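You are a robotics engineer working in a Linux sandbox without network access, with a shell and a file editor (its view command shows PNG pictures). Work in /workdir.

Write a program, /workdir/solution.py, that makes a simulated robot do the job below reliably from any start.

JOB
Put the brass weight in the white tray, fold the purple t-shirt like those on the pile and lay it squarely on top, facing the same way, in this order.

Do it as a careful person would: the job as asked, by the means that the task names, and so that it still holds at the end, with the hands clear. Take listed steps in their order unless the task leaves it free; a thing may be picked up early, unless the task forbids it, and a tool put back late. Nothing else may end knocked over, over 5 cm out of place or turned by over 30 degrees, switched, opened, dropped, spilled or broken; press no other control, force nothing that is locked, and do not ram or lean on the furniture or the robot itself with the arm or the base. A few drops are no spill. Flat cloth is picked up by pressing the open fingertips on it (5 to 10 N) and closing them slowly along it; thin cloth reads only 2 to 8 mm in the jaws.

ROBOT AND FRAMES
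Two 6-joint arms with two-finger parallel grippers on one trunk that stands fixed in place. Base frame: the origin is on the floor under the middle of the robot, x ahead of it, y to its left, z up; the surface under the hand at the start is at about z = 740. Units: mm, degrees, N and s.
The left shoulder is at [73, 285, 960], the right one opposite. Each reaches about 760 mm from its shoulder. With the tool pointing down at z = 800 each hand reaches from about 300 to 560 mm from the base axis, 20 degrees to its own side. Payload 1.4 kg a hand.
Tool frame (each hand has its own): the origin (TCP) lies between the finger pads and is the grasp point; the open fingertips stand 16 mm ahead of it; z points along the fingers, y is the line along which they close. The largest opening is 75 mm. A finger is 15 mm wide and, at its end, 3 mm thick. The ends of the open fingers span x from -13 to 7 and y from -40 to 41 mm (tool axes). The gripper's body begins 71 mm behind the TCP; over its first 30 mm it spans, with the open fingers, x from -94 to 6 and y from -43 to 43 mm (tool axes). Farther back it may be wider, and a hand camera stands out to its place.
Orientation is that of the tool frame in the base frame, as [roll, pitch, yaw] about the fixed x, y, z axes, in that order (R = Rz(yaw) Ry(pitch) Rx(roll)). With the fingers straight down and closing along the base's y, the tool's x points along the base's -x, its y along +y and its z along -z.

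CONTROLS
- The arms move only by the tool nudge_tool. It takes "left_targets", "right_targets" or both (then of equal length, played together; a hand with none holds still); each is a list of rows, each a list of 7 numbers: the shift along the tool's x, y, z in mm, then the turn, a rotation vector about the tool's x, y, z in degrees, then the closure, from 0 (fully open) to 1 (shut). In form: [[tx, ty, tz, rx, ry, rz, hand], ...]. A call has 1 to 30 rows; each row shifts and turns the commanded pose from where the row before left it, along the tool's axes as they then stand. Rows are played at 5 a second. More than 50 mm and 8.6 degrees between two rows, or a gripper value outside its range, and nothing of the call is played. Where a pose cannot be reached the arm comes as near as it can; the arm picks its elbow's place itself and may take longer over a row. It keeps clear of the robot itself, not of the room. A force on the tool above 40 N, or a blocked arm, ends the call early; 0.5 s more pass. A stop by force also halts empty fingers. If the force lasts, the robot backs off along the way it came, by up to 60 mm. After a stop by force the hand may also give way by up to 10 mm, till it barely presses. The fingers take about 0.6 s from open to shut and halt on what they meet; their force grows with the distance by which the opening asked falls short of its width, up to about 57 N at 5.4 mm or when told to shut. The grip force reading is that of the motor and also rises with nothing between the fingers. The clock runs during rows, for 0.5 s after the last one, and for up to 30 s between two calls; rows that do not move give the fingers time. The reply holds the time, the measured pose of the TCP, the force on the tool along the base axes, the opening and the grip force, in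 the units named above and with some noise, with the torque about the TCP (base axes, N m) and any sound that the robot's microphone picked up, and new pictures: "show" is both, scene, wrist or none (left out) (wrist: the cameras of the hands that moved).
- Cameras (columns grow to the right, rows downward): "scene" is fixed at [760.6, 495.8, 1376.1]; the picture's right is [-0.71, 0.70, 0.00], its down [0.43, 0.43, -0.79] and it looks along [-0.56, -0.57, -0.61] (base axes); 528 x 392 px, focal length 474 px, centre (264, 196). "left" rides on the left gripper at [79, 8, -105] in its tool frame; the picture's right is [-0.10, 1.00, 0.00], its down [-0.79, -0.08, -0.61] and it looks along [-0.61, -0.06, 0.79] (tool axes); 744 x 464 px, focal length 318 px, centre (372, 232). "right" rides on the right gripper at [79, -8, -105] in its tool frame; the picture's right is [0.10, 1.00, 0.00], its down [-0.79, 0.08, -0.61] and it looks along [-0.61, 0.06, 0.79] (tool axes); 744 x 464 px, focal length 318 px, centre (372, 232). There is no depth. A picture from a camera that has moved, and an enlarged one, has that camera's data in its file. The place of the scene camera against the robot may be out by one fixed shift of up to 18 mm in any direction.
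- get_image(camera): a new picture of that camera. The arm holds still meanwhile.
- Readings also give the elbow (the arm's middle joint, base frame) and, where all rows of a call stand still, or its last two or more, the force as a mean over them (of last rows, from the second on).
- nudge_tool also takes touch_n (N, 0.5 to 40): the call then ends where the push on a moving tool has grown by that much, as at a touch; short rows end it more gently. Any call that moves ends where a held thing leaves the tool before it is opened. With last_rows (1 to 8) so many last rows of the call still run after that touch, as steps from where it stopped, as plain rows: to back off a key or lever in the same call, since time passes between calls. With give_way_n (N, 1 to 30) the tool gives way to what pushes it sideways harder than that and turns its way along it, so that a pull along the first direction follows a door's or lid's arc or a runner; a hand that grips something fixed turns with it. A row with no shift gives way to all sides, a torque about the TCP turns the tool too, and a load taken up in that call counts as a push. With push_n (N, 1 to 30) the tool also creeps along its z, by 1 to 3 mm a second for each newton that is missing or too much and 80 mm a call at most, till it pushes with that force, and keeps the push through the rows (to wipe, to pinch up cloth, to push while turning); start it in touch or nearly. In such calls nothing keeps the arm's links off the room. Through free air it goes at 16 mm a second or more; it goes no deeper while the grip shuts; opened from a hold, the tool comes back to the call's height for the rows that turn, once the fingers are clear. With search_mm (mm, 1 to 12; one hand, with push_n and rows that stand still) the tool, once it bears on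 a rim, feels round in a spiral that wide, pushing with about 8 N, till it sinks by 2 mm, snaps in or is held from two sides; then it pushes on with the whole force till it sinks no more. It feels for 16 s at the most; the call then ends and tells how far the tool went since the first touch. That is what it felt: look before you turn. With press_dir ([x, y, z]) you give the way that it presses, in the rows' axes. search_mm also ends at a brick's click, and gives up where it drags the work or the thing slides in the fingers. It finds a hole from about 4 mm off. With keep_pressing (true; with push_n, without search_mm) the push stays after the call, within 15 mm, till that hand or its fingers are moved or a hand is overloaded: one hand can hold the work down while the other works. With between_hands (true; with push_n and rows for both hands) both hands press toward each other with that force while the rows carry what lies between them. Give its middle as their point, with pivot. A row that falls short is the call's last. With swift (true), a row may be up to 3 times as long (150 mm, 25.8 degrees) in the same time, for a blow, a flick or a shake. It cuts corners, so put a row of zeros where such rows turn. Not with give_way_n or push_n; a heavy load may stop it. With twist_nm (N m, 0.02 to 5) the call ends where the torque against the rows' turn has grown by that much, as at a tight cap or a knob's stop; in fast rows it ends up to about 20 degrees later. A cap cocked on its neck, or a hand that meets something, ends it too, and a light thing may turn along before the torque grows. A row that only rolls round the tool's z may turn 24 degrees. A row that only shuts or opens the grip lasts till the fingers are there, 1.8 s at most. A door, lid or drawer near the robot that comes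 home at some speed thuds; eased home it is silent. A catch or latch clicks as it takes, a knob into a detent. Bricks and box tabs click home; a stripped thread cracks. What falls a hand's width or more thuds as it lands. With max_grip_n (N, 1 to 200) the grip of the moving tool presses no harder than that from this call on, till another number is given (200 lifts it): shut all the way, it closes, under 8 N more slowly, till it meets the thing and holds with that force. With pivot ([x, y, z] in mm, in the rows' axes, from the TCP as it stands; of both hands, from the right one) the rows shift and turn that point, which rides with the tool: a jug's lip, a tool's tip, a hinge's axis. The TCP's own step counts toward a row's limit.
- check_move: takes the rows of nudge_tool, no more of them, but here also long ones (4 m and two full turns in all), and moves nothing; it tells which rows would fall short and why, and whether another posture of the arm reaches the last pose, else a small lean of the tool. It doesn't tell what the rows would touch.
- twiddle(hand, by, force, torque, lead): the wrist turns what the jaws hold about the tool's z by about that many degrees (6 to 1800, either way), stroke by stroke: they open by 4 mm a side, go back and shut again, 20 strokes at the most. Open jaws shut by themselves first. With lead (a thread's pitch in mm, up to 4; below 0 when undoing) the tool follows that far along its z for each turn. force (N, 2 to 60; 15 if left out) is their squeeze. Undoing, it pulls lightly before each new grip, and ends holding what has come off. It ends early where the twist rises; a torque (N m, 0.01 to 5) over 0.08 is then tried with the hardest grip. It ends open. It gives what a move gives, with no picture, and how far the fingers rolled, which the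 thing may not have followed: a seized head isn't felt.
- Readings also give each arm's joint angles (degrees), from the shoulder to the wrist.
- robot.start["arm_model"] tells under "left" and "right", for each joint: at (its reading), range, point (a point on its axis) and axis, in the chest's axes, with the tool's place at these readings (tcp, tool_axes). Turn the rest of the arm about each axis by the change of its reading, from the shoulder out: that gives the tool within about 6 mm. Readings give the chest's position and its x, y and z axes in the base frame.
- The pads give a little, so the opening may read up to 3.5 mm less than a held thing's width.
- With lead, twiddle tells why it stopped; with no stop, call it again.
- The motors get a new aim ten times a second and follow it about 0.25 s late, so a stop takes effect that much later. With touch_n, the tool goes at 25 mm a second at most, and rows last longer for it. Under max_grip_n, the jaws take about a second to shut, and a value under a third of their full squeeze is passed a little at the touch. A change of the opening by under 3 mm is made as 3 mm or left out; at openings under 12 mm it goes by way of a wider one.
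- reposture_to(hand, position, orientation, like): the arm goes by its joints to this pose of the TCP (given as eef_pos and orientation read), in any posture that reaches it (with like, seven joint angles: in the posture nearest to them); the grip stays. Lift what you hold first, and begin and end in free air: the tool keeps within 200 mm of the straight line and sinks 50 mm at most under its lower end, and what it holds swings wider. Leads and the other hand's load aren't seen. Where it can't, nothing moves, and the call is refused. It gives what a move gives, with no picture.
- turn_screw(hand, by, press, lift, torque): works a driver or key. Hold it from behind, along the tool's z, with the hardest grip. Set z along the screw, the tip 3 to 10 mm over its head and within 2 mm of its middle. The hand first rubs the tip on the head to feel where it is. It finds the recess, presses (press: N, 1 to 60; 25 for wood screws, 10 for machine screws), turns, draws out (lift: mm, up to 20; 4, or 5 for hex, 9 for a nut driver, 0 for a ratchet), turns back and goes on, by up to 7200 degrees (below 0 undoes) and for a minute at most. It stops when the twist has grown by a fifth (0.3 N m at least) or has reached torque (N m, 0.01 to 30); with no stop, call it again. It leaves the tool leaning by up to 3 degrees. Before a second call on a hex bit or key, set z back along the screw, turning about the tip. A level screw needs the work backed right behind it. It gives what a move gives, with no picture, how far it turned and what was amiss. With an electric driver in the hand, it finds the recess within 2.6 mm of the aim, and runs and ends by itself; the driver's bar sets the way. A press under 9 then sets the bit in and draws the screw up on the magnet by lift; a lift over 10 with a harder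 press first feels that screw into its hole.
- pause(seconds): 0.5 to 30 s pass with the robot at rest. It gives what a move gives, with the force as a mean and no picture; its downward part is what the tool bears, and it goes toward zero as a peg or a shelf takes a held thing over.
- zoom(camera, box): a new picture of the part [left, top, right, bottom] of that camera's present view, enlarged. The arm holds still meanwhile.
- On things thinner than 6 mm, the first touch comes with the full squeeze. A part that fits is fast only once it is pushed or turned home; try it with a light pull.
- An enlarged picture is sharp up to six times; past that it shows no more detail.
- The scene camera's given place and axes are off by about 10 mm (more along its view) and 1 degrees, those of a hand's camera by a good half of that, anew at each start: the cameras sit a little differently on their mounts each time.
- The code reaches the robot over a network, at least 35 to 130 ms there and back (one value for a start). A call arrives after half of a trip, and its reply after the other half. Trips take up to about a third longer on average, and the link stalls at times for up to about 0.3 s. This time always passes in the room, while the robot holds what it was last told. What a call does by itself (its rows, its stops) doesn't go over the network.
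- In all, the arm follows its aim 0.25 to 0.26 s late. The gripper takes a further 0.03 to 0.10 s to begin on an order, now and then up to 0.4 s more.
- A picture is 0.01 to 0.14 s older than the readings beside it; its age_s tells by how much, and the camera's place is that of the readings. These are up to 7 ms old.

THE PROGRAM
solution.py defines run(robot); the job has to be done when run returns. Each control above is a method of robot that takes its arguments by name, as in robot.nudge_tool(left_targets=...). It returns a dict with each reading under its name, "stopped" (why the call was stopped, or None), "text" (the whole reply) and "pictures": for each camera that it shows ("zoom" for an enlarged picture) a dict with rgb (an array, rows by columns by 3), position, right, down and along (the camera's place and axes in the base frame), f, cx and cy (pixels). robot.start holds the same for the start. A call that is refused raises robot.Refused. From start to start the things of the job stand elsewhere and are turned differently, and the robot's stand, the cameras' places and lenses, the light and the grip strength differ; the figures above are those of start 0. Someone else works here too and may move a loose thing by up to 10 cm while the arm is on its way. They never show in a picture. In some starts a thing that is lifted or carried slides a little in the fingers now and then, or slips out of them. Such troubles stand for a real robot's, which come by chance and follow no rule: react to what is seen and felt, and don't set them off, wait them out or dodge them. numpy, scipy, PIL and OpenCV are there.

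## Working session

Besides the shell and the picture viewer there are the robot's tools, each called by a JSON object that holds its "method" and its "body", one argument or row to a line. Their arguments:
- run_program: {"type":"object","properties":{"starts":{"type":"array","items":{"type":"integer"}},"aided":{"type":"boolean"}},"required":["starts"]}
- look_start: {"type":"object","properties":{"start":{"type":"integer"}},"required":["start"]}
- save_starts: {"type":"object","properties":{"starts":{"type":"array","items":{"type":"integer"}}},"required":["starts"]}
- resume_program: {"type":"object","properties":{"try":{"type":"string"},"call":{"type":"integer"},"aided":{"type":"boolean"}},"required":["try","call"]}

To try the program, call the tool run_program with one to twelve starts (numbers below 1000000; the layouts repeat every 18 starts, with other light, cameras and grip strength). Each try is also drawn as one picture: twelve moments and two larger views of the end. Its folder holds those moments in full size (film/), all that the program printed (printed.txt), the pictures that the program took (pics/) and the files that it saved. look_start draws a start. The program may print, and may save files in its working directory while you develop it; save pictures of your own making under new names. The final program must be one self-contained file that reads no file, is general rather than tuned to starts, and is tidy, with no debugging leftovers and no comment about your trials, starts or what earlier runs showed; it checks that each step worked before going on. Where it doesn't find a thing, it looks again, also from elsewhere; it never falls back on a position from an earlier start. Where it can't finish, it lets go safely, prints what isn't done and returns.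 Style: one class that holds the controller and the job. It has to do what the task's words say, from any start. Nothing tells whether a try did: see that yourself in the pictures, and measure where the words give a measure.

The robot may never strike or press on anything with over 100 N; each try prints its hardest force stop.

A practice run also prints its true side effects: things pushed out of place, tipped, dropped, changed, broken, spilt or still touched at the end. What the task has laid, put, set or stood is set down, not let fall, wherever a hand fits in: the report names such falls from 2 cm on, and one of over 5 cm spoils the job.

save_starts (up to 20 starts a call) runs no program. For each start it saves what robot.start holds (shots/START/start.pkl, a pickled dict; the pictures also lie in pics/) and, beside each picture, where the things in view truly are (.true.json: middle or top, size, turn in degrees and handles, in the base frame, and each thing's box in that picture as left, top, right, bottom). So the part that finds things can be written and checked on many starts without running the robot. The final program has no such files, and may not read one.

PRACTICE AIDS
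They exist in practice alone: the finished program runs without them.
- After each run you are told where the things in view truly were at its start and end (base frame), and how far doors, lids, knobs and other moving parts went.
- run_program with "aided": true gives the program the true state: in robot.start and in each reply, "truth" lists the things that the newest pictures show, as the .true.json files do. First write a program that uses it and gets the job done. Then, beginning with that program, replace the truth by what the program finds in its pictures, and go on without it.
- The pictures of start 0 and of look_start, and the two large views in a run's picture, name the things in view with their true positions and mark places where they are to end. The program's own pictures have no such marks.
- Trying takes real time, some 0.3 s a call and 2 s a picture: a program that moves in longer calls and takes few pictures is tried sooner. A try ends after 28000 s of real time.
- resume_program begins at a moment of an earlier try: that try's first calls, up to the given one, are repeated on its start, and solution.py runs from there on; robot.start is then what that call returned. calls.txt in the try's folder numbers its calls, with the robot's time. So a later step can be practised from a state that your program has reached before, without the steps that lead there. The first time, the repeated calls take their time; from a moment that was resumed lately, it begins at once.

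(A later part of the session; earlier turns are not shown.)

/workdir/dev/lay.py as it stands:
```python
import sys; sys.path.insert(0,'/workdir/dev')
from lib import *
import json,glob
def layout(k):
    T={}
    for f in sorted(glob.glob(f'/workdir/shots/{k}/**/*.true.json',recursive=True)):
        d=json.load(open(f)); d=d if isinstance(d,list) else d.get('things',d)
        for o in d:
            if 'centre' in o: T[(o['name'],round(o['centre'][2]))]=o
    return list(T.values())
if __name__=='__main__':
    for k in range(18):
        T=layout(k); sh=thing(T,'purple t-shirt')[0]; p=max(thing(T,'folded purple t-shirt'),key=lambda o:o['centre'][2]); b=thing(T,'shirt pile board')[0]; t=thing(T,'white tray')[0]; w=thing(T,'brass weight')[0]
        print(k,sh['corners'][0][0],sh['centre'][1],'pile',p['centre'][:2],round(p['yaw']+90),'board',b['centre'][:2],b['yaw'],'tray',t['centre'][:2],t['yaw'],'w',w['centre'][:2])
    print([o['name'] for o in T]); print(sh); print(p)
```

```bash
cd /workdir && sed -n 450,900p dev/job.py
```

```text
        """Find how each hand camera sits on its mount from where it sees the open fingertips."""
        self.set_opening(HANDS, 75)
        wide = {hand: self.look(hand) for hand in HANDS}
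        self.set_opening(HANDS, 14)
        for hand, view in wide.items():
            change = tints(self.look(hand)["rgb"]) - tints(view["rgb"])
            change = change[..., 2] + np.maximum(change[..., :2].max(-1), 0)
            dark = ~(view["cloth"] | view["ground"] | view["white"] | view["brass"])
            change = (change - np.median(change)) * dark
            ends = view["apex"] + np.outer([-39, 39], self.measured(hand)[1][:, 1])
            seen = []
            for u, v in project(view, ends).astype(int):
                part = np.s_[v - 45:v + 70, u - 50:u + 50]
                bared = change[part] > max(0.2, 0.25 * np.percentile(change[part], 95))
                bared = cv2.morphologyEx(bared.astype(np.uint8), cv2.MORPH_CLOSE, np.ones((15, 1), np.uint8))
                count, labels, stats, _ = cv2.connectedComponentsWithStats(bared * dark[part])
                if count > 1:
                    rows, columns = np.nonzero(labels == 1 + stats[1:, cv2.CC_STAT_AREA].argmax())
                    seen.append([u - 49.5 + columns[rows <= rows.min() + 1].mean(), v - 44.5 + rows.min()])
            if len(seen) == 2:
                fit = least_squares(lambda error: (project(view, ends - error @ self.axes(view)) - seen).ravel(),
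                                    np.zeros(3))
                if abs(fit.fun).max() < 5 and np.linalg.norm(fit.x) < 30:
                    self.mount_error[hand] = fit.x

    def views(self, hand, around):
        """Views of the table: as the cameras stand, and then from several places above a point."""
        yield from map(self.look, (hand, "scene"))
        for shift in ((-40, 0), (-40, 130), (-40, -130), (90, 0)):
            spot = np.array([around[0] + shift[0], around[1] + shift[1], TABLE + 230])
            self.travel({hand: [(spot, pointing_down(heading(spot - ARM_BASE[hand]) / 2), 75)]})
            yield from map(self.look, (hand, "scene"))

    def find(self, name, see, views):
        for view in views:
            found = see(view)
            if found is not None:
                return found
        raise RuntimeError(f"the {name} was not found")

    @staticmethod
    def see_shape(view, shape, yaws, near=None):
        pose, score = rough_pose(view, shape, yaws, near)
        view["score"] = score  #DEV
        return fine_pose(view, shape, pose)[0] if score > 0.5 else None

    def see_pile(self, view):
        yaws = range(-40, 41, 10) if self.pile is None else self.pile[2] + np.array([-8, 0, 8])
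        return self.see_shape(view, PILE, yaws, self.pile)

    def see_shirt(self, view):
        return self.see_shape(view, SHIRT, range(-48, 33, 8))

    @staticmethod
    def see_tray(view):
        trays = [(area, middle) for middle, width, length, area, ground
                 in patches(view, grown(~grown(~view["white"], 1), 1), TRAY_FLOOR + 10, 3)
                 if 65 < width < 125 and 90 < length < 150 and area > 4500 and ground > 0.5]
        return max(trays, key=lambda tray: tray[0])[1] if trays else None

    def see_weight(self, view, floor=TABLE):
        """About the point on which the weight stands, which may be on the pile."""
        found = [(area, middle) for middle, width, length, area, _ in patches(view, view["brass"], floor + 12, 3)
                 if 22 < width < 65 and length < 95 and area > 500]
        if not found:
            return None
        middle = max(found, key=lambda weight: weight[0])[1]
        raised = on_plane(view, project(view, middle), PILE_TOP + 8)
        return (raised if (abs(within(self.pile, raised) - [PILE_MIDDLE, 0]) < [108, 88]).all() else middle) - 12 * Z

    @staticmethod
    def size_up_weight(view, spot):
        """Where the weight stands as the hand has to reach for it: its foot's width tells the true distance."""
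        rows, columns = np.nonzero(grown(~grown(~view["brass"], 1), 1))
        points = on_plane(view, np.c_[columns, rows] + 0.5, spot[2])
        rays = points[np.linalg.norm(points - spot, axis=1) < 42] - view["position"]
        axes = about_z(heading(spot - view["position"]))
        ahead, aside, down = (rays @ axes).T
        depth = -down[0] + np.clip(10 - down[0] * (WEIGHT_FOOT / np.ptp(aside) - 1), -22, 6)
        rim = np.array([ahead.min(), (aside.min() + aside.max()) / 2, down[0]]) * depth / -down[0]
        return view["position"] + axes @ (rim + 20 * X)

    # The weight

    def grasp_weight(self, hand, spot, beyond):
        """Come down over the weight, following it if it has moved, and take it by its knob."""
        height = 130
        for _ in range(6):
            rotation = self.stance(hand, spot + 20 * Z, heading(spot - ARM_BASE[hand]), 8)
            if rotation is None:
                return False
            self.travel({hand: [(spot + height * Z, rotation, 60), (spot + 62 * Z,)]})
            view = self.look(hand)
            seen = self.see_weight(view)
            if seen is None:
                return False
            seen = self.size_up_weight(view, seen)
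            shift, spot = np.linalg.norm(seen - spot), seen
            self.note('weight', spot, shift)  #DEV
            height = 80 if shift < 35 else 110
            if shift < 10:
                break
        goal = spot + (self.aim[hand][0] - self.measured(hand)[0] + (4 - beyond) * rotation[:, 0]) * FLAT
        if not self.move({hand: [(goal + 50 * Z,), (goal + 12 * Z,)]}, speed=80):
            return False
        self.set_opening([hand], 0)
        return 8 < self.width(hand) < 48

    def carry_weight(self, hand, spot):
        """Carry the weight over the pile's height to above a point."""
        tip, rotation, _ = self.aim[hand]
        swing = about_z(heading(spot - ARM_BASE[hand]) - heading(tip - ARM_BASE[hand]))
        height = (PILE_TOP + 55) * Z
        return self.move({hand: [(tip * FLAT + height,), (spot * FLAT + height, swing @ rotation)]}) and self.holds(hand)

    def set_weight_down(self, hand, spot):
        lag = (self.aim[hand][0] - self.measured(hand)[0]) * FLAT
        if self.move({hand: [(spot + lag / 2 + 50 * Z,)]}, speed=120):
            self.move({hand: [(spot + lag / 2 + 9 * Z,)]}, speed=50)
        self.set_opening([hand], max(38, self.width(hand) + 12))

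    def rise(self, hand, opening=None):
        tip = self.aim[hand][0]
        self.move({hand: [(None, None, opening), (tip * FLAT + max(tip[2], TABLE + 140) * Z,)]})

    def put_weight_in_tray(self):
        beside_pile = place(self.pile, PILE_MIDDLE - 60, 150, TABLE)
        for beyond in (0, 0, -6, 6, 0, -6, 6, 0):
            tray = self.find("tray", self.see_tray, self.views(LEFT, beside_pile))
            spot = self.find("weight", self.see_weight, self.views(LEFT, (380, 0)))
            if np.linalg.norm((spot - tray) * FLAT) < 42:
                return
            hand = LEFT if self.stance(LEFT, spot + 20 * Z, heading(spot - ARM_BASE[LEFT])) is not None else RIGHT
            goal = tray if hand == LEFT else place(self.pile, PILE_MIDDLE - 60, -165, TABLE)
            if self.grasp_weight(hand, spot, beyond) and self.carry_weight(hand, goal):
                if hand == LEFT:
                    goal = self.find("tray", self.see_tray, map(self.look, (hand, "scene"))) * FLAT + TRAY_FLOOR * Z
                self.set_weight_down(hand, goal)
                self.rise(hand)
            else:
                self.rise(hand, 60)
            if hand == RIGHT:
                self.park(RIGHT)
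            else:
                view = self.look(hand)
                tray, spot = self.see_tray(view), self.see_weight(view, TRAY_FLOOR)
                if tray is not None and spot is not None and np.linalg.norm((spot - tray) * FLAT) < 42:
                    return
        raise RuntimeError("the weight could not be put in the tray")

    def park(self, *hands):
        self.travel({hand: [(np.array([330, 380 * SIDE[hand] - 70, TABLE + 200]), pointing_down(0), 75)]
                     for hand in hands})

    # The shirt

    def press(self, points, opening):
        """Lift the open fingertips a little and press them on the cloth at these points."""
        for _ in range(2):
            ways = {hand: [(self.aim[hand][0] * FLAT + (TABLE + 50) * Z, None, opening), (None,)]
                    + [(point * FLAT + (TABLE + z) * Z,) for z in (50, 32, 20, 11, 3, -3, -9, -9)]
                    for hand, point in points.items()}
            if self.move(ways, speed=100):
                return
        raise RuntimeError("the fingers met something above the cloth")

    def slide(self, hand, point, rotation, opening, shift):
        """Press on the cloth and draw it over the table."""
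        self.travel({hand: [(point + 50 * Z, rotation, opening)]})
        self.press({hand: point}, opening)
        self.move({hand: [(self.aim[hand][0] + shift,)]}, speed=60)
        self.rise(hand)

    def pinch(self, grips, opening, tolerance, least):
        """Pinch up the cloth. grips gives each hand's point, rotation and gauge, which tells from a view
        how the pressed fingertips have to shift."""
        if any(rotation is None for _, rotation, _ in grips.values()):
            raise RuntimeError("the shirt is out of reach")
        self.travel({hand: [(point + 90 * Z, rotation, opening), (point + 45 * Z,)]
                     for hand, (point, rotation, _) in grips.items()})
        points = {hand: grip[0].copy() for hand, grip in grips.items()}
        for hand, (_, _, gauge) in grips.items():
            view = self.look(hand)
            points[hand] += gauge(dict(view, apex=view["apex"] * FLAT + (TABLE + 10) * Z), 0)
        for attempt in range(4):
            unsure = dict(points)
            for _ in range(4):
                self.press(unsure, opening)
                shifts = {hand: grips[hand][2](self.look(hand), attempt) for hand in unsure}
                unsure = {hand: points[hand] + 0.9 * shift for hand, shift in shifts.items()
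                          if tolerance < np.linalg.norm(shift) < 70}
                if not unsure:
                    break
                points.update(unsure)
            if len(grips) > 1: self.mark('pressed')  #DEV
            # A slight bob makes each step of the closing last one row.
            openings = [*np.arange(opening - 6, 11.9, -6), 0, 0, 0]
            self.move({hand: [(self.aim[hand][0] - 0.3 * (i % 2) * Z, None, width)
                              for i, width in enumerate(openings, 1)] for hand in points})
            if len(grips) > 1: self.mark('closed')  #DEV
            points = {hand: point for hand, point in points.items() if self.thickness(hand) < least / (1 + attempt // 2)}
            if not points:
                return
            self.move({hand: [(self.aim[hand][0] + 22 * Z,), (None, None, opening)] for hand in points})
        raise RuntimeError("the cloth could not be pinched up")

    def thickness(self, hand):
        """The thickness of the cloth in the jaws, with the pads' give added."""
        return self.width(hand) + self.readings[hand + "_grip_force"] / 40 if self.holds(hand) else 0.0

    def pinch_hem(self, shirt, yaw):
        """Pinch the hem with the left hand; gives the point of the shirt that is held."""
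        outward = about_z(shirt[2]) @ -X
        inset = 10 + 16 * abs(np.sin(np.radians(yaw - shirt[2])))
        taken = np.array([inset, P['uh']])

        def gauge(view, attempt):
            seen = edge_beyond(view, outward)
            self.note('hem', seen)  #DEV
            if seen is None:
                return np.zeros(3)
            taken[0] = seen
            return (seen - inset - 4 * attempt) * outward

        point = place(shirt, *taken, TABLE)
        self.pinch({LEFT: (point, self.stance(LEFT, point, yaw), gauge)}, P['op1'], 7, 2.8)
        return taken

    def pinch_shoulder(self, shirt, yaw):
        """Pinch the shoulder with the right hand; gives the point of the shirt that is held."""
        taken = np.array([412.0, P['us']])

        def gauge(view, attempt):
            seen, _ = fine_pose(view, SHIRT, shirt, 130, touching=True)
            if seen is None:
                return np.zeros(3)
            taken[:] = within(seen, view["apex"])
            self.note('shoulder', taken, view["fit"])  #DEV
            return (place(seen, 412 - 4 * attempt, P['us'], 0) - view["apex"]) * FLAT

        point = place(shirt, *taken, TABLE)
        self.pinch({RIGHT: (point, self.stance(RIGHT, point, yaw, freedom=10), gauge)}, P['op1'], 5, 2.8)
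        return taken

    def find_shirt(self):
        """Find the spread shirt from above its hem, and draw the hem closer if the left hand can't reach it."""
        shirt = self.find("shirt", self.see_shirt, self.views(RIGHT, (380, -300)))
        for _ in range(4):
            corner = place(shirt, 40, 135, TABLE)
            yaw = heading(corner - ARM_BASE[LEFT])
            self.travel({LEFT: [(np.array([320, 0, TABLE + 150]), pointing_down(yaw, 10), 14), (corner + 110 * Z,)]})
            shirt = self.find("shirt", self.see_shirt, map(self.look, (LEFT, "scene", RIGHT)))
            hem = place(shirt, 28, P['uh'] - 12, TABLE)
            if self.stance(LEFT, hem, heading(hem - ARM_BASE[LEFT])) is not None:
                return shirt
            corner = place(shirt, 25, 135, TABLE)
            rotation = self.stance(LEFT, corner, yaw)
            if rotation is None:
                break
            self.slide(LEFT, corner, rotation, 20, about_z(shirt[2]) @ [-8, 50, 0])
        raise RuntimeError("the shirt is out of reach")

    def take_fold_line(self, shirt):
        """Take the hem with the left hand and the shoulder with the right.

        Gives for each hand the point of the shirt that it holds and its yaw against the shirt.
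        """
        point = place(shirt, 25, P['uh'], TABLE)
        yaw = heading(point - ARM_BASE[LEFT])
        hem = self.pinch_hem(shirt, yaw)

        # Drawing the hem in brings the shoulder within the right hand's reach and makes room for that arm.
        hold = np.array([245, max(point[1] + 60, -150), TABLE + 90])
        swing = heading(place(shirt, 415, P['uh'], 0) - hold)
        self.travel({LEFT: [(point + 34 * Z,), (hold, turn(-50 * X) @ pointing_down(yaw + swing - shirt[2]))],
                     RIGHT: [(None,), (np.array([450, -380, TABLE + 190]), pointing_down(10, 10), 14)]}, speed=150)
        drawn = self.find("shirt", self.see_shirt, map(self.look, (RIGHT, "scene")))
        point = place(drawn, 412, P['us'], TABLE)
        right_yaw = (drawn[2] + heading(point - ARM_BASE[RIGHT])) / 2
        self.travel({RIGHT: [(point + 90 * Z, pointing_down(right_yaw))]})
        closer, _ = fine_pose(self.look(RIGHT), SHIRT, drawn, 160)
        drawn = drawn if closer is None else closer
        shoulder = self.pinch_shoulder(drawn, right_yaw)
        return {LEFT: (hem, yaw - shirt[2]), RIGHT: (shoulder, right_yaw - drawn[2])}

    def fold_sides(self):
        """Fold the spread shirt into a strip beside the pile; gives about where the strip lies."""
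        shirt = self.find_shirt()
        held = self.take_fold_line(shirt)
        pile_edge = min(place(self.pile, along, -117, 0)[1] for along in (226, 455))
        strip = np.array([np.clip(shirt[0] - 50, 260, 305), min(pile_edge, -45) - 90, 0.0])
        reach = {LEFT: held[LEFT][0][1] + P['hem_right'], RIGHT: held[RIGHT][0][1] + P['neck_right']}
        extra = {LEFT: P['el'], RIGHT: P['er']}

        def line(*stages):
            """Waypoints by the share of the way back to the right fold, the added height and the lean."""
            ways = {hand: [] for hand in HANDS}
            for back, share, rise, lean in stages:
                for hand, ((along, across), yaw) in held.items():
                    tip = place(strip, along - P['slack'] * (hand == RIGHT), across - back * (reach[hand] + extra[hand]),
                                TABLE + 16 + share * (reach[hand] - 16) + rise)
                    if hand == LEFT:
                        rotation = turn(-lean * X) @ pointing_down(max(yaw, np.interp(lean, [0, 70], [yaw, -25])), 8)
                    else:
                        rotation = reachable(hand, tip, pointing_down(yaw, 0, 20 * back), 8)
                        tip[2] += max(0, TABLE + 38 - (tip + rotation @ (HAND_HULL[0, :3] - TIP))[2])
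                    ways[hand].append((tip, rotation))
            return ways

        done = (self.move({LEFT: [(self.aim[LEFT][0] + 30 * Z,)], RIGHT: [(self.aim[RIGHT][0] + 110 * Z,)]})
                and self.move(line(*[(0, 1, 182, 55)] * 3)) and self.mark('top')
                and self.move(line((0.5, 1, 100, 66), (1, 1, 0, 68)), speed=150) and self.mark('rev')
                and self.move(line(*[(part, part, 0, 30 + 38 * part) for part in (0.75, 0.5, 0.25, 0)]), speed=150))
        if not done:
            raise RuntimeError("the shirt slipped while its sides were folded")
        self.set_opening(HANDS, 30, 1)
        self.travel({LEFT: [(self.aim[LEFT][0] + [0, 30, 70],)], RIGHT: [(self.aim[RIGHT][0] + [0, 10, 70],)]})
        return strip

    def bring_strip_in(self, strip):
        """Draw the strip closer if the left hand would have to lean its camera onto the pile to reach it."""
        above_pile = place(self.pile, PILE_MIDDLE - 40, 0, PILE_TOP + 60)
        self.travel({LEFT: [(place(strip, 110, 170, TABLE + 200), pointing_down(-35, 20), 75),
                            (above_pile, pointing_down(self.pile[2] - 15))],
                     RIGHT: [(place(strip, 250, -110, TABLE + 200), pointing_down(15, 20), 75),
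                             (place(strip, 100, -75, TABLE + 200), pointing_down(15, 0))]})
        way = next(way for way in range(0, 400, 5)
                   if leeway(LEFT, place(strip, 215 - way, 60, TABLE - 12), pointing_down(-85, 22)) > 6)
        if way <= 15:
            return strip
        way = min(way, 50)
        self.slide(RIGHT, place(strip, 80, 0, TABLE), pointing_down(0), 75, -(way + 4) * X)
        return strip - way * X

    def measure_pile(self):
        """The hand camera tells best where the pile is, and the scene camera how it is turned."""
        view = self.look(LEFT)
        near, far = self.see_pile(view), self.see_pile(self.look("scene"))
        self.note('pile', near, far, self.pile)  #DEV
        if near is None:
            self.pile = self.find("pile", self.see_pile, self.views(LEFT, place(self.pile, PILE_MIDDLE, 0, 0)))
            return
        yaws = [near[2]] + [pose[2] for pose in (self.pile, far, far, far, far)
                            if pose is not None and abs(pose[2] - near[2]) < 8]
        self.pile = np.r_[view["apex"][:2] - (about_z(np.mean(yaws) - near[2]) @ (view["apex"] - near))[:2], np.mean(yaws)]

    def measure_strip(self, strip):
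        """Look down on the strip. Gives its pose and its shape as it came out."""
        self.travel({RIGHT: [(place(strip, 75, -75, TABLE + 240), pointing_down(15, 0), 75)]})
        self.mark('strip')
        for camera in (RIGHT, "scene"):
            view = self.look(camera)
            pose, score = rough_pose(view, STRIP, range(-16, 17, 4), strip)
            pose, points = fine_pose(view, STRIP, pose)
            sides = [points[(abs(points[:, 0] - 215) < 195) & (abs(points[:, 1] - 88 * side) < 32)] for side in (1, -1)]
            self.note('strip', camera, score, view['fit'], [len(s) for s in sides])  #DEV
            if pose is not None and score > 0.5 and min(map(len, sides)) > 20:
                halves = []
                for sign, side in zip((1, -1), sides):
                    edge = least_squares(lambda line: np.polyval(line, side[:, 0]) - side[:, 1], [0, 88 * sign],
                                         loss="cauchy", f_scale=3).x
                    halves.append([(along, np.polyval(edge, along)) for along in (0, 432)]
                                  + [(along, sign * across) for along, across in NECK[1:]])
                self.note('edges', np.array([h[:2] for h in halves])[..., 1].ravel())  #DEV
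                return pose, garment(halves[0], STRIP["rim_z"], STRIP["print_z"], halves[1])
        raise RuntimeError("the shirt's sides did not fold under")

    def take_half_line(self, strip, shape):
        """Pinch both edges of the strip halfway along it, through both layers."""
        def gauge_for(outward):
            def gauge(view, attempt):
                ahead = about_z(strip[2]) @ X
                gap, inset = print_beyond(view, ahead, outward), edge_beyond(view, outward)
                along = 0 if gap is None else gap + P['half'] - 220 + P['bias'] * np.sign(outward[1])
                across = 0 if inset is None else inset - P['inset'] - 2 * attempt
                self.note('half', 'L' if outward[1] > 0 else 'R', gap and round(gap, 1), inset)  #DEV
                return along * ahead + across * outward
            return gauge

        grips = {}
        for hand, ends, lean in ((LEFT, shape["outline"][:-3:-1], 22), (RIGHT, shape["outline"][:2], P["rlean"])):
            outward = about_z(strip[2]) @ Y * SIDE[hand]
            point = place(strip, P['half'], np.interp(P['half'], *ends.T), TABLE) - (P['inset'] + 4 * SIDE[hand]) * outward
            grips[hand] = point, self.stance(hand, point - 8 * outward, strip[2] - 85 * SIDE[hand], lean, 12), gauge_for(outward)
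        self.pinch(grips, P['op2'], 6, 4.6)

    def lay_on_pile(self, strip):
        """Lift the strip by its half line, which folds it, and lay it on the pile from the collar backward."""
        tips = {hand: self.measured(hand)[0] for hand in HANDS}
        rotations = {hand: about_z(-strip[2]) @ self.aim[hand][1] for hand in HANDS}
        middle = np.r_[(tips[LEFT] + tips[RIGHT])[:2] / 2, strip[2]]
        half_span = within(middle, tips[LEFT])[1] + P['pull'] / 2
        pile = np.r_[place(self.pile, PILE_MIDDLE, P['far'] / 2 - 3, 0)[:2], self.pile[2] + np.degrees(P['far'] / 220)]

        def pair(pose, *stages):
            return {hand: [(place(pose, along, half_span * SIDE[hand], z),
                            about_z(pose[2]) @ turn(-SIDE[hand] * P['roll'] * (z > 850) * X) @ rotations[hand])
                           for along, z in stages] for hand in HANDS}

        land = dict(J=[(100, 185), (-10, 110)], D=[(140, 180), (60, 140), (-20, 85)])[P['land']]
        done = (self.move(pair(middle, (0, TABLE + 120), (0, TABLE + 296)), speed=150) and self.mark('h2')
                and self.move(pair(pile, (P['over'], PILE_TOP + 255), *[(P['over'], PILE_TOP + 215)] * 3)) and self.mark('over')
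                and self.move(pair(pile, *[(a, PILE_TOP + z) for a, z in land], (P['end'], PILE_TOP + 26)), speed=120))
        if not done:
            raise RuntimeError("the shirt slipped on its way to the pile")
        self.mark('landed')
        self.set_opening(HANDS, 30, 1)
        back = about_z(pile[2]) @ -X
        self.travel({hand: [(tip - 25 * rotation[:, 2] + 10 * back,), (tip + [-20, 40 * SIDE[hand], 90],)]
                     for hand, (tip, rotation, _) in self.aim.items()})

    def check_pile(self):
        self.travel({LEFT: [(place(self.pile, 260, 150, PILE_TOP + 160), pointing_down(-30, 15), 75),
                            (place(self.pile, 265, 0, PILE_TOP + 185), pointing_down(self.pile[2], -6))],
                     RIGHT: [(place(self.pile, 260, -200, PILE_TOP + 160), pointing_down(40, 20), 75),
                             (np.array([330, -350, TABLE + 200]), pointing_down(0))]})
        self.mark('end')
        self.look(LEFT)

    def let_go(self):
        """Set down whatever is held and take the hands away."""

    def mark(self, tag):  #DEV
        return True  #DEV

    def note(self, *a):  #DEV
        pass  #DEV

    def work(self):
        self.calibrate_cameras()
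        self.pile = self.find("pile", self.see_pile, self.views(LEFT, (400, 120)))
        self.park(RIGHT)
        self.put_weight_in_tray()
        strip, shape = self.measure_strip(self.bring_strip_in(self.fold_sides()))
        self.measure_pile()
        self.take_half_line(strip, shape)
        self.lay_on_pile(strip)
        self.check_pile()


def run(robot):
    ShirtFolder(robot).work()
```

```bash
cd /workdir && cat dev/wrap.py && cat dev/ev.py && cat dev/zz.py && cat dev/ed.py && cat /tmp/a.py && cat solution.py && ls runs | tail -30
```

```text
import sys,os,pickle,traceback; sys.path.insert(0,'/workdir/dev')
import job
from job import *
from lib import startno,tolog,thing
import v2
class Dev(ShirtFolder):
    n=0; truth=None; marks=None
    def save(s,cam,tag,r):
        s.n+=1; os.makedirs('s',exist_ok=True); pic=r['pictures'][cam]; s.truth=r.get('truth')
        pickle.dump(dict(cam=cam,tag=tag,pic=pic,truth=s.truth,aim=dict(s.aim),wood=s.wood,mount=s.mount_error,apex=s.apex_seen,pile=s.pile,state={k:v for k,v in s.readings.items() if k.startswith(('left_','right_','time'))}),open(f's/{s.n:03d}_{cam}_{tag}.pkl','wb'))
        cv2.imwrite(f's/{s.n:03d}_{cam}_{tag}.png',pic['rgb'][:,:,::-1])
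    def who(s):
        return [f.name for f in traceback.extract_stack() if f.filename.endswith('job.py') and f.name not in('move','travel','play','look','find','views','<dictcomp>','<genexpr>','set_opening')][-1]
    def look(s,cam):
        rb=s.robot; me=s
        class R:
            def get_image(_,camera):
                r=rb.get_image(camera=camera); me.save(camera,me.who(),r); print('  look',me.n,camera); return r
        s.robot=R()
        try: return super().look(cam)
        finally: s.robot=rb
    def mark(s,tag):
        if s.marks is not None and tag not in s.marks: return True
        s.save('scene',tag,s.robot.get_image(camera='scene')); sh=thing(s.truth or [],'purple t-shirt')
        if tag in('closed',): [s.save(h,tag+'W',s.robot.get_image(camera=h)) for h in HANDS]
        print('LOOK',tag,sh and {k:(np.array(v).astype(int).tolist() if k!='lies_open' else v) for k,v in sh[0].items() if k not in('name','box')})
        return True
    def note(s,*a): print('NOTE',*a)
    def play(s,steps,**kw):
        g=min(v2.gap(*[st.get(h,s.aim[h]) for h in HANDS]) for st in steps[::-2])
        e=super().play(steps,**kw); r=s.readings
        print(f"{s.who():12s} t={r['time']:.0f} n={len(steps)} gap={g[0] if g[0]>25 else g}",*[f"| {h[0]} {s.measured(h)[0].round().astype(int)} d={(s.measured(h)[0]-steps[-1][h][0]).round().astype(int)} tilt={np.degrees(np.arccos(-s.measured(h)[1][2,2])):.0f} F={np.round(r[h+'_contact_force']).astype(int)} w={r[h+'_gripper_width']} g={r[h+'_grip_force']:.0f}" for h in steps[0]])
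        if e: print('ENDED',e,[l for l in r['text'].split('\n') if 'reach' in l])
        if 'thud' in r['text']: print('SOUND thud')
        return e
def runner(V=None,marks=None,job_=None):
    def run(robot):
        tolog(); v=(V or {}).get(startno(),{}); print(v); job.P.update(v)
        try:
            d=Dev(robot); d.marks=marks; (job_ or Dev.work)(d)
        except Exception: print('EXC',traceback.format_exc()[-900:])
    return run
import sys,glob,re; sys.path.insert(0,'/workdir/dev')
from hang import *
def quad(C):
    C=A(C,float); C=C[np.argsort(C[:,0])]; return np.r_[C[:2][np.argsort(-C[:2,1])],C[2:][np.argsort(-C[2:,1])]]  # nearL nearR farL farR
mode=sys.argv[2] if len(sys.argv)>2 else 'sdhe'
for run in sys.argv[1].split(','):
  for d in sorted(glob.glob(f'/workdir/runs/{run}_start*'),key=lambda d:int(d.split('start')[-1])):
    k=int(d.split('start')[-1]); txt=open(d+'/log.txt').read(); print(run,k,f'L{k%18}',txt.split('\n')[0][:100].replace("'",'').replace(' ',''), 'EXC '+txt.strip().split('\n')[-1] if 'EXC' in txt else '',re.findall('ENDED.{5,50}',txt) or '','thud'*('thud' in txt))
    pile=max(thing(layout(k%18),'folded purple t-shirt'),key=lambda o:o['centre'][2])
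    fs=glob.glob(d+'/s/*_end.pkl')
    if fs: pile=max(thing(pickle.load(open(fs[-1],'rb'))['truth'] or [],'folded purple t-shirt')+[pile],key=lambda o:o['centre'][2]+3*(o is not pile))
    s,_=ld(d,'strip')
    if s and 's' in mode:
        Q=quad(s['corners']); dd=Q[2]+Q[3]-Q[0]-Q[1]; yaw=np.degrees(np.arctan2(dd[1],dd[0])); f=lambda p:((A(p)-s['neck'])@rz(yaw))[...,:2]
        print(f"  strip yaw {yaw:.0f} len {-f(Q)[:2,0].mean():.0f} hem {S(f(Q)[:2,1])} sh {S(f(Q)[2:,1])} own {S(f(s['own_corners'])[:2,1])} top {s['top_z']:.0f}",end='')
    (p,t0),(c,t1)=ld(d,'pressed'),ld(d,'closed')
    if p and c and 'd' in mode:
        print(f"  drag neck {S((A(c['neck'])-p['neck'])[:2])} hem {S((A(c['own_corners'])-p['own_corners'])[:2,:2])} hands {S([t1[h][0]-t0[h][0] for h in H])}",end='')
    h=re.findall(r'NOTE half (\w) (\S+) (\S+)',txt); print('  ',*[[a+'/'+b for x,a,b in h if x==c][-1] for c in 'LR' if h],'n',len(h),'w',*[' '.join(re.findall(r'w=(\S+)',l))+';' for l in re.findall(r'\npinch .*g=[1-9].*',txt)])
    o,t=ld(d,'over')
    if o and 'h' in mode:
        dd=t['left']-t['right']; R=rz(np.degrees(np.arctan2(-dd[0],dd[1]))); f=lambda p:(A(p)-(t['left']+t['right'])/2)@R; c=f(o['own_corners'])
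        print('  hang span',S(np.hypot(*dd[:2])),'dz',S(dd[2]),'hem',S(c[:2,1:]),'neck',S(f(o['neck'])),end='')
    s,_=ld(d,'end')
    if s and 'e' in mode:
        f=lambda p:((A(p)-pile['centre'])@rz(pile['yaw']+90))[...,:2]; Q=quad(f(s['corners']))
        print(f"  END near {S(Q[:2])} far {S(Q[2:])} W {S(Q[0,1]-Q[1,1])}>{S(Q[2,1]-Q[3,1])} neck {S(f(s['neck']))} hem {S(f(s['own_corners'])[:2])} top {s['top_z']:.0f} open {s['lies_open']}")
import sys,glob,re; sys.path.insert(0,'/workdir/dev')
from hang import *
def quad(C):
    C=A(C,float); C=C[np.argsort(C[:,0])]; return np.r_[C[:2][np.argsort(-C[:2,1])],C[2:][np.argsort(-C[2:,1])]]
def parse(l): return {h:dict(p=A(p.split(),float),d=A(d.split(),float),tilt=int(t),F=A(F.split(),float),w=float(w),g=float(g)) for h,p,d,t,F,w,g in re.findall(r'\| (\w) \[(.*?)\] d=\[(.*?)\] tilt=(\d+) F=\[(.*?)\] w=(\S+) g=(\S+)',l)}
if __name__=='__main__':
 rows=[]
 for run in sys.argv[1].split(','):
  for d in glob.glob(f'/workdir/runs/{run}_start*'):
    k=int(d.split('start')[-1]); L=open(d+'/log.txt').read().split('\n'); s,_=ld(d,'strip')
    if not s: continue
    pin=[parse(l) for l in L if l.startswith('pinch') and re.search('g=[1-9]',l)]; fs=[parse(l) for l in L if l.startswith('fold_sides')]
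    l=[p['l'] for p in pin if list(p)==['l']][0]; r=[p['r'] for p in pin if list(p)==['r']][0]; b=[p for p in pin if len(p)==2]
    Q=quad(s['corners']); o=A(s['own_corners']); rev=fs[2]
    rows.append((k%18,run,k,f"L z {l['p'][2]:.0f} t{l['tilt']} w{l['w']} lag {rev['l']['d'][2]:.0f} hemW {Q[0,1]-Q[1,1]:.0f} flaps {Q[0,1]-o[0,1]:.0f} {o[1,1]-Q[1,1]:.0f} | R z {r['p'][2]:.0f} t{r['tilt']} w{r['w']} lag {rev['r']['d'][2]:.0f} shW {Q[2,1]-Q[3,1]:.0f} = {Q[2,1]-s['neck'][1]:.0f}+{s['neck'][1]-Q[3,1]:.0f} sleeves {Q[2,1]-o[3,1]:.0f} {o[2,1]-Q[3,1]:.0f} | half z",[int(b[0][h]['p'][2]) for h in 'lr'] if b else ''))
 for r in sorted(rows): print(*r)
class Ed:
    def __init__(s,f='/workdir/dev/job.py'): s.f=f; s.s=open(f).read()
    def r(s,a,b):
        assert s.s.count(a)==1,(s.s.count(a),a); s.s=s.s.replace(a,b)
    def between(s,a,b,new):
        assert s.s.count(a)==1,(s.s.count(a),a); i=s.s.index(a); j=s.s.index(b,i); s.s=s.s[:i]+new+s.s[j:]
    def save(s): open(s.f,'w').write(s.s); compile(s.s,s.f,'exec')
import sys; sys.path.insert(0,'/workdir/dev')
from zz import *
for run in ('016','017','018','019'):
  for d in sorted(glob.glob(f'/workdir/runs/{run}_start*'),key=lambda d:int(d.split('start')[-1])):
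    k=int(d.split('start')[-1]); txt=open(d+'/log.txt').read(); L=txt.split('\n'); s,_=ld(d,'strip'); o,t=ld(d,'over')
    pin=[parse(l) for l in L if l.startswith('pinch') and re.search('g=[1-9]',l)]; b=[p for p in pin if len(p)==2]
    if o is None or not b or pin[-1] is not b[0] or k>1000: continue
    b=b[0]; Q=quad(s['corners']); ax=Q[2]+Q[3]-Q[0]-Q[1]; ax/=np.linalg.norm(ax); sy=np.degrees(np.arctan2(ax[1],ax[0]))
    dd=t['left']-t['right']; R=rz(np.degrees(np.arctan2(-dd[0],dd[1]))); f=lambda p:(A(p)-(t['left']+t['right'])/2)@R; c=f(o['own_corners']); so=A(s['own_corners'])
    hem=c[:2,1].mean()-(so[:2,1].mean()-Q[:2,1].mean()); neck=f(o['neck'])[1]-(s['neck'][1]-Q[2:,1].mean())
    h=re.findall(r'NOTE half (\w) (\S+) (\S+)',txt); g=[[a for x,a,_ in h if x==c][-1] for c in 'LR']; dg=np.nan if 'None' in g else float(g[1])-float(g[0])
    fit=re.findall(r'NOTE strip \w+ \S+ \(array\(\[(.*?)\]',txt)[-1].split(',')
    print(run,f"{k:2d} hem {hem:4.0f} neck {neck:4.0f} rel {neck-hem:4.0f} -> dc {(neck-hem)/400*np.hypot(*dd[:2]):4.0f} hemdz {c[1,2]-c[0,2]:4.0f} | read d {(b['l']['p']-b['r']['p'])@ax:4.0f} gauge d {dg:4.0f} yawerr {float(fit[2])-sy:5.1f} | mean {(hem+neck)/2:4.0f} dz {dd[2]:3.0f} {dd[2]-b['l']['p'][2]+b['r']['p'][2]:3.0f} w {b['l']['w']} {b['r']['w']} tilt {b['l']['tilt']}")
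import sys; sys.path.insert(0,'/workdir/dev')
from wrap import runner
V={}
for i,k in enumerate((0,3,4,5,6,10,11,12,14,15,16,2)): V[k]=dict(slack=(-10,-22)[i%2],roll=(20,35)[i//2%2],inset=(28,28,20)[i%3])
run=runner(V,marks=('strip','pressed','closed','over','landed','end'))
017_start17
017_start3
017_start4
017_start5
017_start7
017_start8
018_start1
018_start1002
018_start1003
018_start1007
018_start1009
018_start1015
018_start1016
018_start12
018_start13
018_start17
018_start7
018_start8
019_start0
019_start10
019_start11
019_start12
019_start14
019_start15
019_start16
019_start2
019_start3
019_start4
019_start5
019_start6
```

```bash
cd /workdir && cat dev/crop.py dev/wt.py dev/wv.py dev/lat.py; python dev/ev.py 018 e; python dev/ev.py 019 e
```

```text
import sys,glob; sys.path.insert(0,'/workdir/dev')
from lib import *
from tile import tile
run,w,starts,tags=sys.argv[1],int(sys.argv[2]),sys.argv[3].split(),sys.argv[4].split()
ims=[]
for s in starts:
    for t in tags:
        f=sorted(glob.glob(f'/workdir/runs/{run}_start{s}*/s/*_{t}.pkl') if not os.path.exists(f'/workdir/runs/{run}_start{s}') else glob.glob(f'/workdir/runs/{run}_start{s}/s/*_{t}.pkl'))
        if not f: ims.append(np.zeros((w,w,3),np.uint8)); continue
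        d=pickle.load(open(f[-1],'rb')); pic=d['pic']; sh=thing(d['truth'] or [],'purple t-shirt'); c=np.array(sh[0]['centre'] if sh else [450,0,800.])
        uv=project(pic,c); r=pic['f']*230/((c-pic['position'])@pic['along']); k=w/2/r
        im=cv2.warpAffine(pic['rgb'][:,:,::-1],np.array([[k,0,w/2-k*uv[0]],[0,k,w/2-k*uv[1]]]),(w,w),flags=cv2.INTER_CUBIC)
        im=(255*(im/255)**.7).astype(np.uint8); cv2.putText(im,f'{s} {t}',(4,16),0,.5,(0,255,0),1); ims.append(im)
tile(ims,'/workdir/dev/t.png',w,int(sys.argv[5]) if len(sys.argv)>5 else len(tags))
import sys,glob; sys.path.insert(0,'/workdir/dev')
from lib import *
from tile import tile
run,w,starts,tags=sys.argv[1],int(sys.argv[2]),sys.argv[3].split(),sys.argv[4].split()
ims=[]
for s in starts:
    for t in tags:
        t,_,i=t.partition('#')
        f=sorted(glob.glob(f'/workdir/runs/{run}_start{s}/s/*_{t}.png')); im=cv2.imread(f[int(i or -1)]) if f else np.zeros((464,744,3),np.uint8)
        im=cv2.resize(im,(744,464)); cv2.putText(im,f'{s} {t}',(4,26),0,.9,(0,255,0),2); ims.append(im)
tile(ims,'/workdir/dev/t.png',w,int(sys.argv[5]) if len(sys.argv)>5 else len(tags))
import sys,glob; sys.path.insert(0,'/workdir/dev')
from job import *
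import pickle
from tile import tile
from lib import thing
np.set_printoptions(precision=1,suppress=True,linewidth=200,legacy='1.25')
def load(f):
    d=pickle.load(open(f,'rb')); v=dict(d['pic']); c=d['cam']; v.update(colour_masks(v['rgb'],d['wood'][c])); ax=ShirtFolder.axes(v)
    if c in HANDS: v['apex']=v['position']+d['apex'][c]@ax; v['position']=v['position']+d['mount'][c]@ax
    return v,d
def get(run,s,n): return load(glob.glob(f'/workdir/runs/{run}_start{s}/s/{int(n):03d}_*.pkl')[0])
if __name__=='__main__':
    ims=[]
    for a in sys.argv[3:]:
        run,s,ns=a.split(':')
        for n in ns.split(','):
            v,d=get(run,s,n); im=v['rgb'][:,:,::-1].copy()
            for p in border(v['cloth'],v['ground'],5).astype(int)[::3]: im[p[1],p[0]]=(0,255,0)
            if 'apex' in v: cv2.circle(im,project(v,v['apex']).astype(int).tolist(),4,(0,0,255),-1)
            cv2.putText(im,f'{s}:{n} {d["mount"].get(d["cam"])}',(4,20),0,.7,(0,255,0),2); ims.append(im)
    tile(ims,'/workdir/dev/t.png',int(sys.argv[1]),int(sys.argv[2]))
import sys,glob,re; sys.path.insert(0,'/workdir/dev')
from hang import *
from job import place
def quad(C):
    C=A(C,float); C=C[np.argsort(C[:,0])]; return np.r_[C[:2][np.argsort(-C[:2,1])],C[2:][np.argsort(-C[2:,1])]]
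rows=[]
for run in sys.argv[1].split(','):
  for d in sorted(glob.glob(f'/workdir/runs/{run}_start*'),key=lambda d:int(d.split('start')[-1])):
    k=int(d.split('start')[-1]); txt=open(d+'/log.txt').read(); fs=glob.glob(d+'/s/*_end.pkl')
    if not fs: continue
    p=pickle.load(open(fs[-1],'rb')); pile=max(thing(p['truth'],'folded purple t-shirt'),key=lambda o:o['centre'][2]); s=thing(p['truth'],'purple t-shirt')[0]
    f=lambda q:((A(q)-pile['centre'])@rz(pile['yaw']+90))[...,:2]; Q=quad(f(s['corners']))
    l=[l for l in txt.split('\n') if l.startswith('lay_on') and 'g=0' not in l][-1]; T=A([[float(x) for x in m.split()] for m in re.findall(r'\| \w \[(.*?)\]',l)])
    h=re.findall(r'NOTE half (\w) (\S+) (\S+)',txt); i=[[b for x,a,b in h if x==c][-1] for c in 'LR']; di=0 if 'None' in i else (float(i[0])-float(i[1]))/2
    en,ef=f(place(p['pile'],236,0,0)),f(place(p['pile'],430,0,0))
    r=[k,*en,ef[1],f(T.mean(0))[1]-en[1],di,Q[:2,1].mean()-f(T.mean(0))[1],Q[2:,1].mean()-ef[1],Q[:2,0].mean()-f(T.mean(0))[0],Q[:2,1].mean(),Q[2:,1].mean()]; rows.append(r)
    if len(sys.argv)>2: print(run,S(r))
rows=A(rows); print('k estx est_near est_far lag dinset near-hands far-est along near far'); print(rows.mean(0).round(1),rows.std(0).round(1)); print(np.corrcoef(rows[:,2:8].T).round(2))
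018 1 L1 {roll:20}   
   5.2/32.0 2.0/26.0 n 5 w 2.8; 2.5; 6.2 6.2;
  END near [[-110,102],[-116,-82]] far [[106,108],[81,-81]] W 184>189 neck [109,1] hem [[67,42],[50,-33]] top 826 open 0.31
018 7 L7 {roll:20}   
   0.0/30.0 4.9/30.0 n 5 w 2.9; 3.1; 4.7 5.1;
  END near [[-109,99],[-109,-77]] far [[91,113],[89,-84]] W 176>197 neck [100,6] hem [[85,57],[90,-49]] top 824 open 0.28
018 8 L8 {roll:20}  ['ENDED stopped in row 6 (left hand): the held thing left'] 
   5.4/29.0 7.7/23.0 n 6 w 2.7; 1.9; 7.5 6.8;
  END near [[-110,84],[-117,-67]] far [[88,83],[67,-112]] W 150>194 neck [91,-15] hem [[57,14],[84,-32]] top 825 open 0.28
018 12 L12 {depth:20}   
   9.7/31.0 6.0/23.0 n 7 w 2.9; 4.7; 7.7 6.1;
  END near [[-116,83],[-111,-81]] far [[81,112],[73,-101]] W 164>213 neck [86,33] hem [[95,71],[88,-45]] top 825 open 0.29
018 13 L13 {depth:20}   
   7.9/23.0 1.1/30.0 n 9 w 2.8; 2.8; 8.0 7.2;
  END near [[-114,67],[-97,-87]] far [[64,122],[93,-93]] W 154>215 neck [94,6] hem [[82,85],[96,-32]] top 822 open 0.29
018 17 L17 {depth:20}   
   0.9/19.0 8.0/29.0 n 7 w 2.7; 2.7; 7.6 7.6;
  END near [[-118,61],[-105,-91]] far [[74,105],[91,-106]] W 152>211 neck [97,1] hem [[87,35],[88,-39]] top 823 open 0.28
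018 1002 L12 {op2:46,depth:20,creep:1}   
   2.5/29.0 None/30.0 n 10 w 1.8; 4.2; 4.6 4.2; 3.4;
  END near [[-105,77],[-106,-86]] far [[101,101],[111,-101]] W 163>201 neck [135,56] hem [[48,-44],[44,-8]] top 833 open 0.33
018 1003 L13 {op2:46,depth:20,creep:1}   
   4.1/33.0 -0.1/26.0 n 6 w 3.1; 3.1; 7.0 5.9;
  END near [[-113,82],[-94,-94]] far [[62,139],[99,-84]] W 176>223 neck [100,45] hem [[95,97],[99,-37]] top 827 open 0.3
018 1007 L17 {op2:46,depth:20,creep:1}  ['ENDED stopped in row 12 (left hand): the held thing lef', 'ENDED short []'] 
   25.4/25.0 5.9/30.0 n 18 w 2.7; 2.7; 6.5 3.5; 3.0; 4.9;
  END near [[-108,74],[-104,-74]] far [[87,98],[92,-108]] W 148>206 neck [104,-29] hem [[82,64],[105,-30]] top 827 open 0.29
018 1009 L1 {op2:46,depth:20,roll:20}   
   5.0/29.0 4.8/24.0 n 6 w 2.9; 3.1; 2.9 7.2; 6.8;
  END near [[-108,102],[-119,-62]] far [[88,111],[79,-98]] W 164>209 neck [96,1] hem [[81,52],[88,-43]] top 824 open 0.29
018 1015 L7 {op2:46,depth:20,roll:20}   
   5.7/32.0 3.9/31.0 n 6 w 3.0; 3.0; 4.8 5.2;
  END near [[-108,95],[-100,-79]] far [[86,127],[93,-87]] W 173>214 neck [102,33] hem [[80,24],[97,-76]] top 826 open 0.3
018 1016 L8 {op2:46,depth:20,roll:20}   
   3.5/28.0 3.0/23.0 n 6 w 2.9; 2.5; 7.7 3.6;
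  END near [[-98,86],[-108,-76]] far [[81,124],[101,-91]] W 162>215 neck [109,-2] hem [[88,85],[85,-35]] top 825 open 0.29
019 0 L0 {slack:-10,roll:20,inset:28}   
   7.9/28.0 -0.7/29.0 n 8 w 2.5; 1.7; 5.9 5.1;
  END near [[-120,94],[-118,-79]] far [[82,82],[77,-84]] W 173>166 neck [82,-14] hem [[45,43],[76,-15]] top 832 open 0.26
019 2 L2 {slack:-22,roll:35,inset:20}   
   1.6/25.0 4.7/22.0 n 6 w 2.5; 2.7; 6.9 7.1;
  END near [[-116,88],[-117,-101]] far [[81,119],[83,-100]] W 189>219 neck [101,27] hem [[82,47],[58,-66]] top 828 open 0.32
019 3 L3 {slack:-22,roll:20,inset:28}   
   1.2/None 5.1/25.0 n 4 w 2.3; 2.6; 6.6 7.9;
  END near [[-112,81],[-125,-90]] far [[83,103],[86,-102]] W 171>206 neck [96,-14] hem [[54,-4],[43,-23]] top 827 open 0.29
019 4 L4 {slack:-10,roll:35,inset:20} EXC RuntimeError: the arms have no way to the next place  
   3.3/None 9.7/22.0 n 6 w 2.2; 2.4; 3.7 5.1;
019 5 L5 {slack:-22,roll:35,inset:28} EXC RuntimeError: the arms have no way to the next place  
   3.6/29.0 7.4/33.0 n 5 w 2.8; 2.5; 8.0 7.9;
019 6 L6 {slack:-10,roll:20,inset:28}  ['ENDED stopped in row 4 (left hand): the held thing left'] 
   8.2/None 6.3/27.0 n 7 w 2.3; 2.9; 7.4 6.5;
  END near [[-116,103],[-125,-86]] far [[96,106],[84,-100]] W 190>206 neck [98,-2] hem [[47,52],[60,-36]] top 821 open 0.31
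019 10 L10 {slack:-22,roll:20,inset:20}   
   2.8/24.0 5.7/23.0 n 7 w 2.6; 2.6; 6.4 7.5;
  END near [[-111,79],[-113,-83]] far [[96,87],[103,-88]] W 162>174 neck [102,-16] hem [[66,30],[80,-84]] top 826 open 0.28
019 11 L11 {slack:-10,roll:35,inset:28} EXC RuntimeError: the arms have no way to the next place  
   4.3/30.0 2.9/29.0 n 6 w 2.4; 2.8; 7.7 7.7;
019 12 L12 {slack:-22,roll:35,inset:28} EXC RuntimeError: a place is out of the arms' reach ['ENDED short []', 'ENDED short []', 'ENDED short []'] 
   -0.6/24.0 6.4/28.0 n 7 w 3.2; 4.1; 7.4 3.6;
019 14 L14 {slack:-10,roll:20,inset:20}   
   1.2/18.0 7.9/25.0 n 9 w 1.8; 3.4; 3.8 3.5; 3.7;
  END near [[-105,96],[-119,-98]] far [[108,74],[83,-122]] W 193>197 neck [130,-32] hem [[48,35],[13,3]] top 830 open 0.34
019 15 L15 {slack:-22,roll:20,inset:28}   
   1.7/29.0 2.6/25.0 n 4 w 2.3; 2.9; 6.9 7.4;
  END near [[-119,97],[-133,-86]] far [[91,85],[65,-111]] W 183>196 neck [84,-13] hem [[59,34],[52,-51]] top 824 open 0.3
019 16 L16 {slack:-10,roll:35,inset:28}   
   7.8/30.0 5.3/23.0 n 7 w 2.5; 3.5; 5.2 8.0;
  END near [[-123,71],[-116,-87]] far [[94,99],[72,-103]] W 158>202 neck [92,-18] hem [[47,-1],[67,-27]] top 826 open 0.29
```

```bash
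cd /workdir && cat dev/hang.py | head -30; ls runs/019_start2/s | grep pkl | tr '\n' ' '; grep -n "NOTE\|LOOK" runs/019_start2/log.txt | cut -c1-260 | tail -28
```

```text
import sys,glob,re; sys.path.insert(0,'/workdir/dev')
from lay import *
np.set_printoptions(legacy='1.25')
A=np.array; S=lambda a:str(np.round(a).astype(int).tolist()).replace(' ','')
def ld(d,tag):
    f=sorted(glob.glob(f'{d}/s/*_scene_{tag}.pkl'))
    if not f: return None,None
    p=pickle.load(open(f[-1],'rb')); t=thing(p['truth'] or [],'purple t-shirt')
    return (t[0] if t else None),{h:A(p['state'][h+'_eef_pos'])+eul(p['state'][h+'_orientation'])[:,2]*12 for h in H}
if __name__=='__main__':
 for run in sys.argv[1].split(','):
  for d in sorted(glob.glob(f'/workdir/runs/{run}_start*'),key=lambda d:int(d.split('start')[-1])):
    k=int(d.split('start')[-1]); s,_=ld(d,'strip'); o,t=ld(d,'over')
    if o is None or s is None: continue
    dd=t['left']-t['right']; R=rz(np.degrees(np.arctan2(-dd[0],dd[1]))); f=lambda p:(A(p)-(t['left']+t['right'])/2)@R
    c=f(o['own_corners']); so=A(s['own_corners'])
    print(run,k,'span',S(np.hypot(*dd[:2])),'dz',S(dd[2]),'hemL',S(c[0]),'hemR',S(c[1]),'mid',S(c[:2,1].mean()),'dz',S(c[0,2]-c[1,2]),'apart',S(np.linalg.norm(so[0]-so[1])),S(np.linalg.norm(c[0]-c[1])),'neck',S(f(o['neck'])),'sl',S(c[2:]))
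001_left_calibrate_cameras.pkl 002_right_calibrate_cameras.pkl 003_left_calibrate_cameras.pkl 004_right_calibrate_cameras.pkl 005_left_work.pkl 006_left_put_weight_in_tray.pkl 007_left_put_weight_in_tray.pkl 008_left_grasp_weight.pkl 009_left_grasp_weight.pkl 010_left_put_weight_in_tray.pkl 011_left_put_weight_in_tray.pkl 012_right_find_shirt.pkl 013_left_find_shirt.pkl 014_left_pinch.pkl 015_left_pinch.pkl 016_right_take_fold_line.pkl 017_right_take_fold_line.pkl 018_right_pinch.pkl 019_right_pinch.pkl 020_right_pinch.pkl 021_scene_strip.pkl 022_right_measure_strip.pkl 023_left_measure_pile.pkl 024_scene_measure_pile.pkl 025_left_pinch.pkl 026_right_pinch.pkl 027_left_pinch.pkl 028_right_pinch.pkl 029_left_pinch.pkl 030_right_pinch.pkl 031_scene_pressed.pkl 032_scene_closed.pkl 033_left_closedW.pkl 034_right_closedW.pkl 035_scene_over.pkl 036_scene_landed.pkl 037_scene_end.pkl 038_left_check_pile.pkl 14:NOTE weight [ 299.3 -119.9  748.5] 10.294100530409516
17:NOTE weight [ 298.6 -120.7  747.3] 1.6146941669210877
32:NOTE hem 31.0
35:NOTE hem 26.0
43:NOTE shoulder [415.4  91.3] (array([ 176. , -178.9,  -15.8,    0. ,   -0.4,    0. ]), 214, 0)
46:NOTE shoulder [406.2  89.8] (array([ 183.5, -172.7,  -17. ,    0.3,    0.9,    0.2]), 237, 0)
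49:NOTE shoulder [411.3  92.3] (array([ 181.8, -178.1,  -16.5,   -0.2,   -1. ,    0.1]), 242, 0)
59:LOOK strip {'centre': [512, -129, 747], 'corners': [[285, -44, 749], [282, -219, 742], [704, -197, 750], [698, -31, 755]], 'top_z': 763, 'own_corners': [[287, -112, 742], [283, -172, 742], [619, -90, 741], [638, -181, 755]], 'lies_open': 0.53, 'neck': [706,
61:NOTE strip right 1.6947749 (array([ 293. , -132.3,   -1.1,   -0.4,   -2. ,   -7. ]), 191, 125) [69, 49]
62:NOTE edges [  88.6   86.   -85.6 -122.3]
65:NOTE pile [38.6 72.8  1.2] [23.7 67.3  1.7] [36.5 65.4  1.9]
68:NOTE half L -13.7 26.0
70:NOTE half R -13.6 11.0
73:NOTE half L 0.6 26.0
75:NOTE half R 4.7 13.0
78:NOTE half L 1.6 25.0
80:NOTE half R 4.7 22.0
81:LOOK pressed {'centre': [512, -130, 746], 'corners': [[290, -41, 749], [283, -220, 742], [704, -197, 750], [695, -30, 754]], 'top_z': 763, 'own_corners': [[289, -109, 742], [284, -172, 742], [618, -90, 741], [638, -181, 755]], 'lies_open': 0.53, 'neck': [70
83:LOOK closed {'centre': [518, -130, 747], 'corners': [[315, -45, 750], [314, -228, 742], [691, -200, 753], [680, -24, 754]], 'top_z': 768, 'own_corners': [[316, -113, 741], [313, -180, 742], [610, -89, 741], [633, -179, 754]], 'lies_open': 0.48, 'neck': [695
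86:LOOK over {'centre': [525, 78, 915], 'corners': [[461, -6, 840], [568, -9, 845], [589, 175, 834], [489, 154, 856]], 'top_z': 1026, 'own_corners': [[514, 115, 805], [511, 12, 827], [520, 90, 843], [534, 53, 849]], 'lies_open': 0.12, 'neck': [555, 104, 806]}
88:LOOK landed {'centre': [360, 83, 802], 'corners': [[272, 177, 808], [272, -19, 802], [458, -18, 801], [454, 201, 795]], 'top_z': 832, 'own_corners': [[456, 129, 796], [433, 16, 792], [430, 90, 796], [427, 62, 800]], 'lies_open': 0.3, 'neck': [476, 109, 791]
92:LOOK end {'centre': [360, 83, 801], 'corners': [[257, 167, 814], [260, -22, 810], [460, -18, 800], [454, 201, 791]], 'top_z': 828, 'own_corners': [[456, 129, 796], [434, 16, 792], [430, 90, 796], [428, 63, 800]], 'lies_open': 0.32, 'neck': [476, 110, 791]}
```

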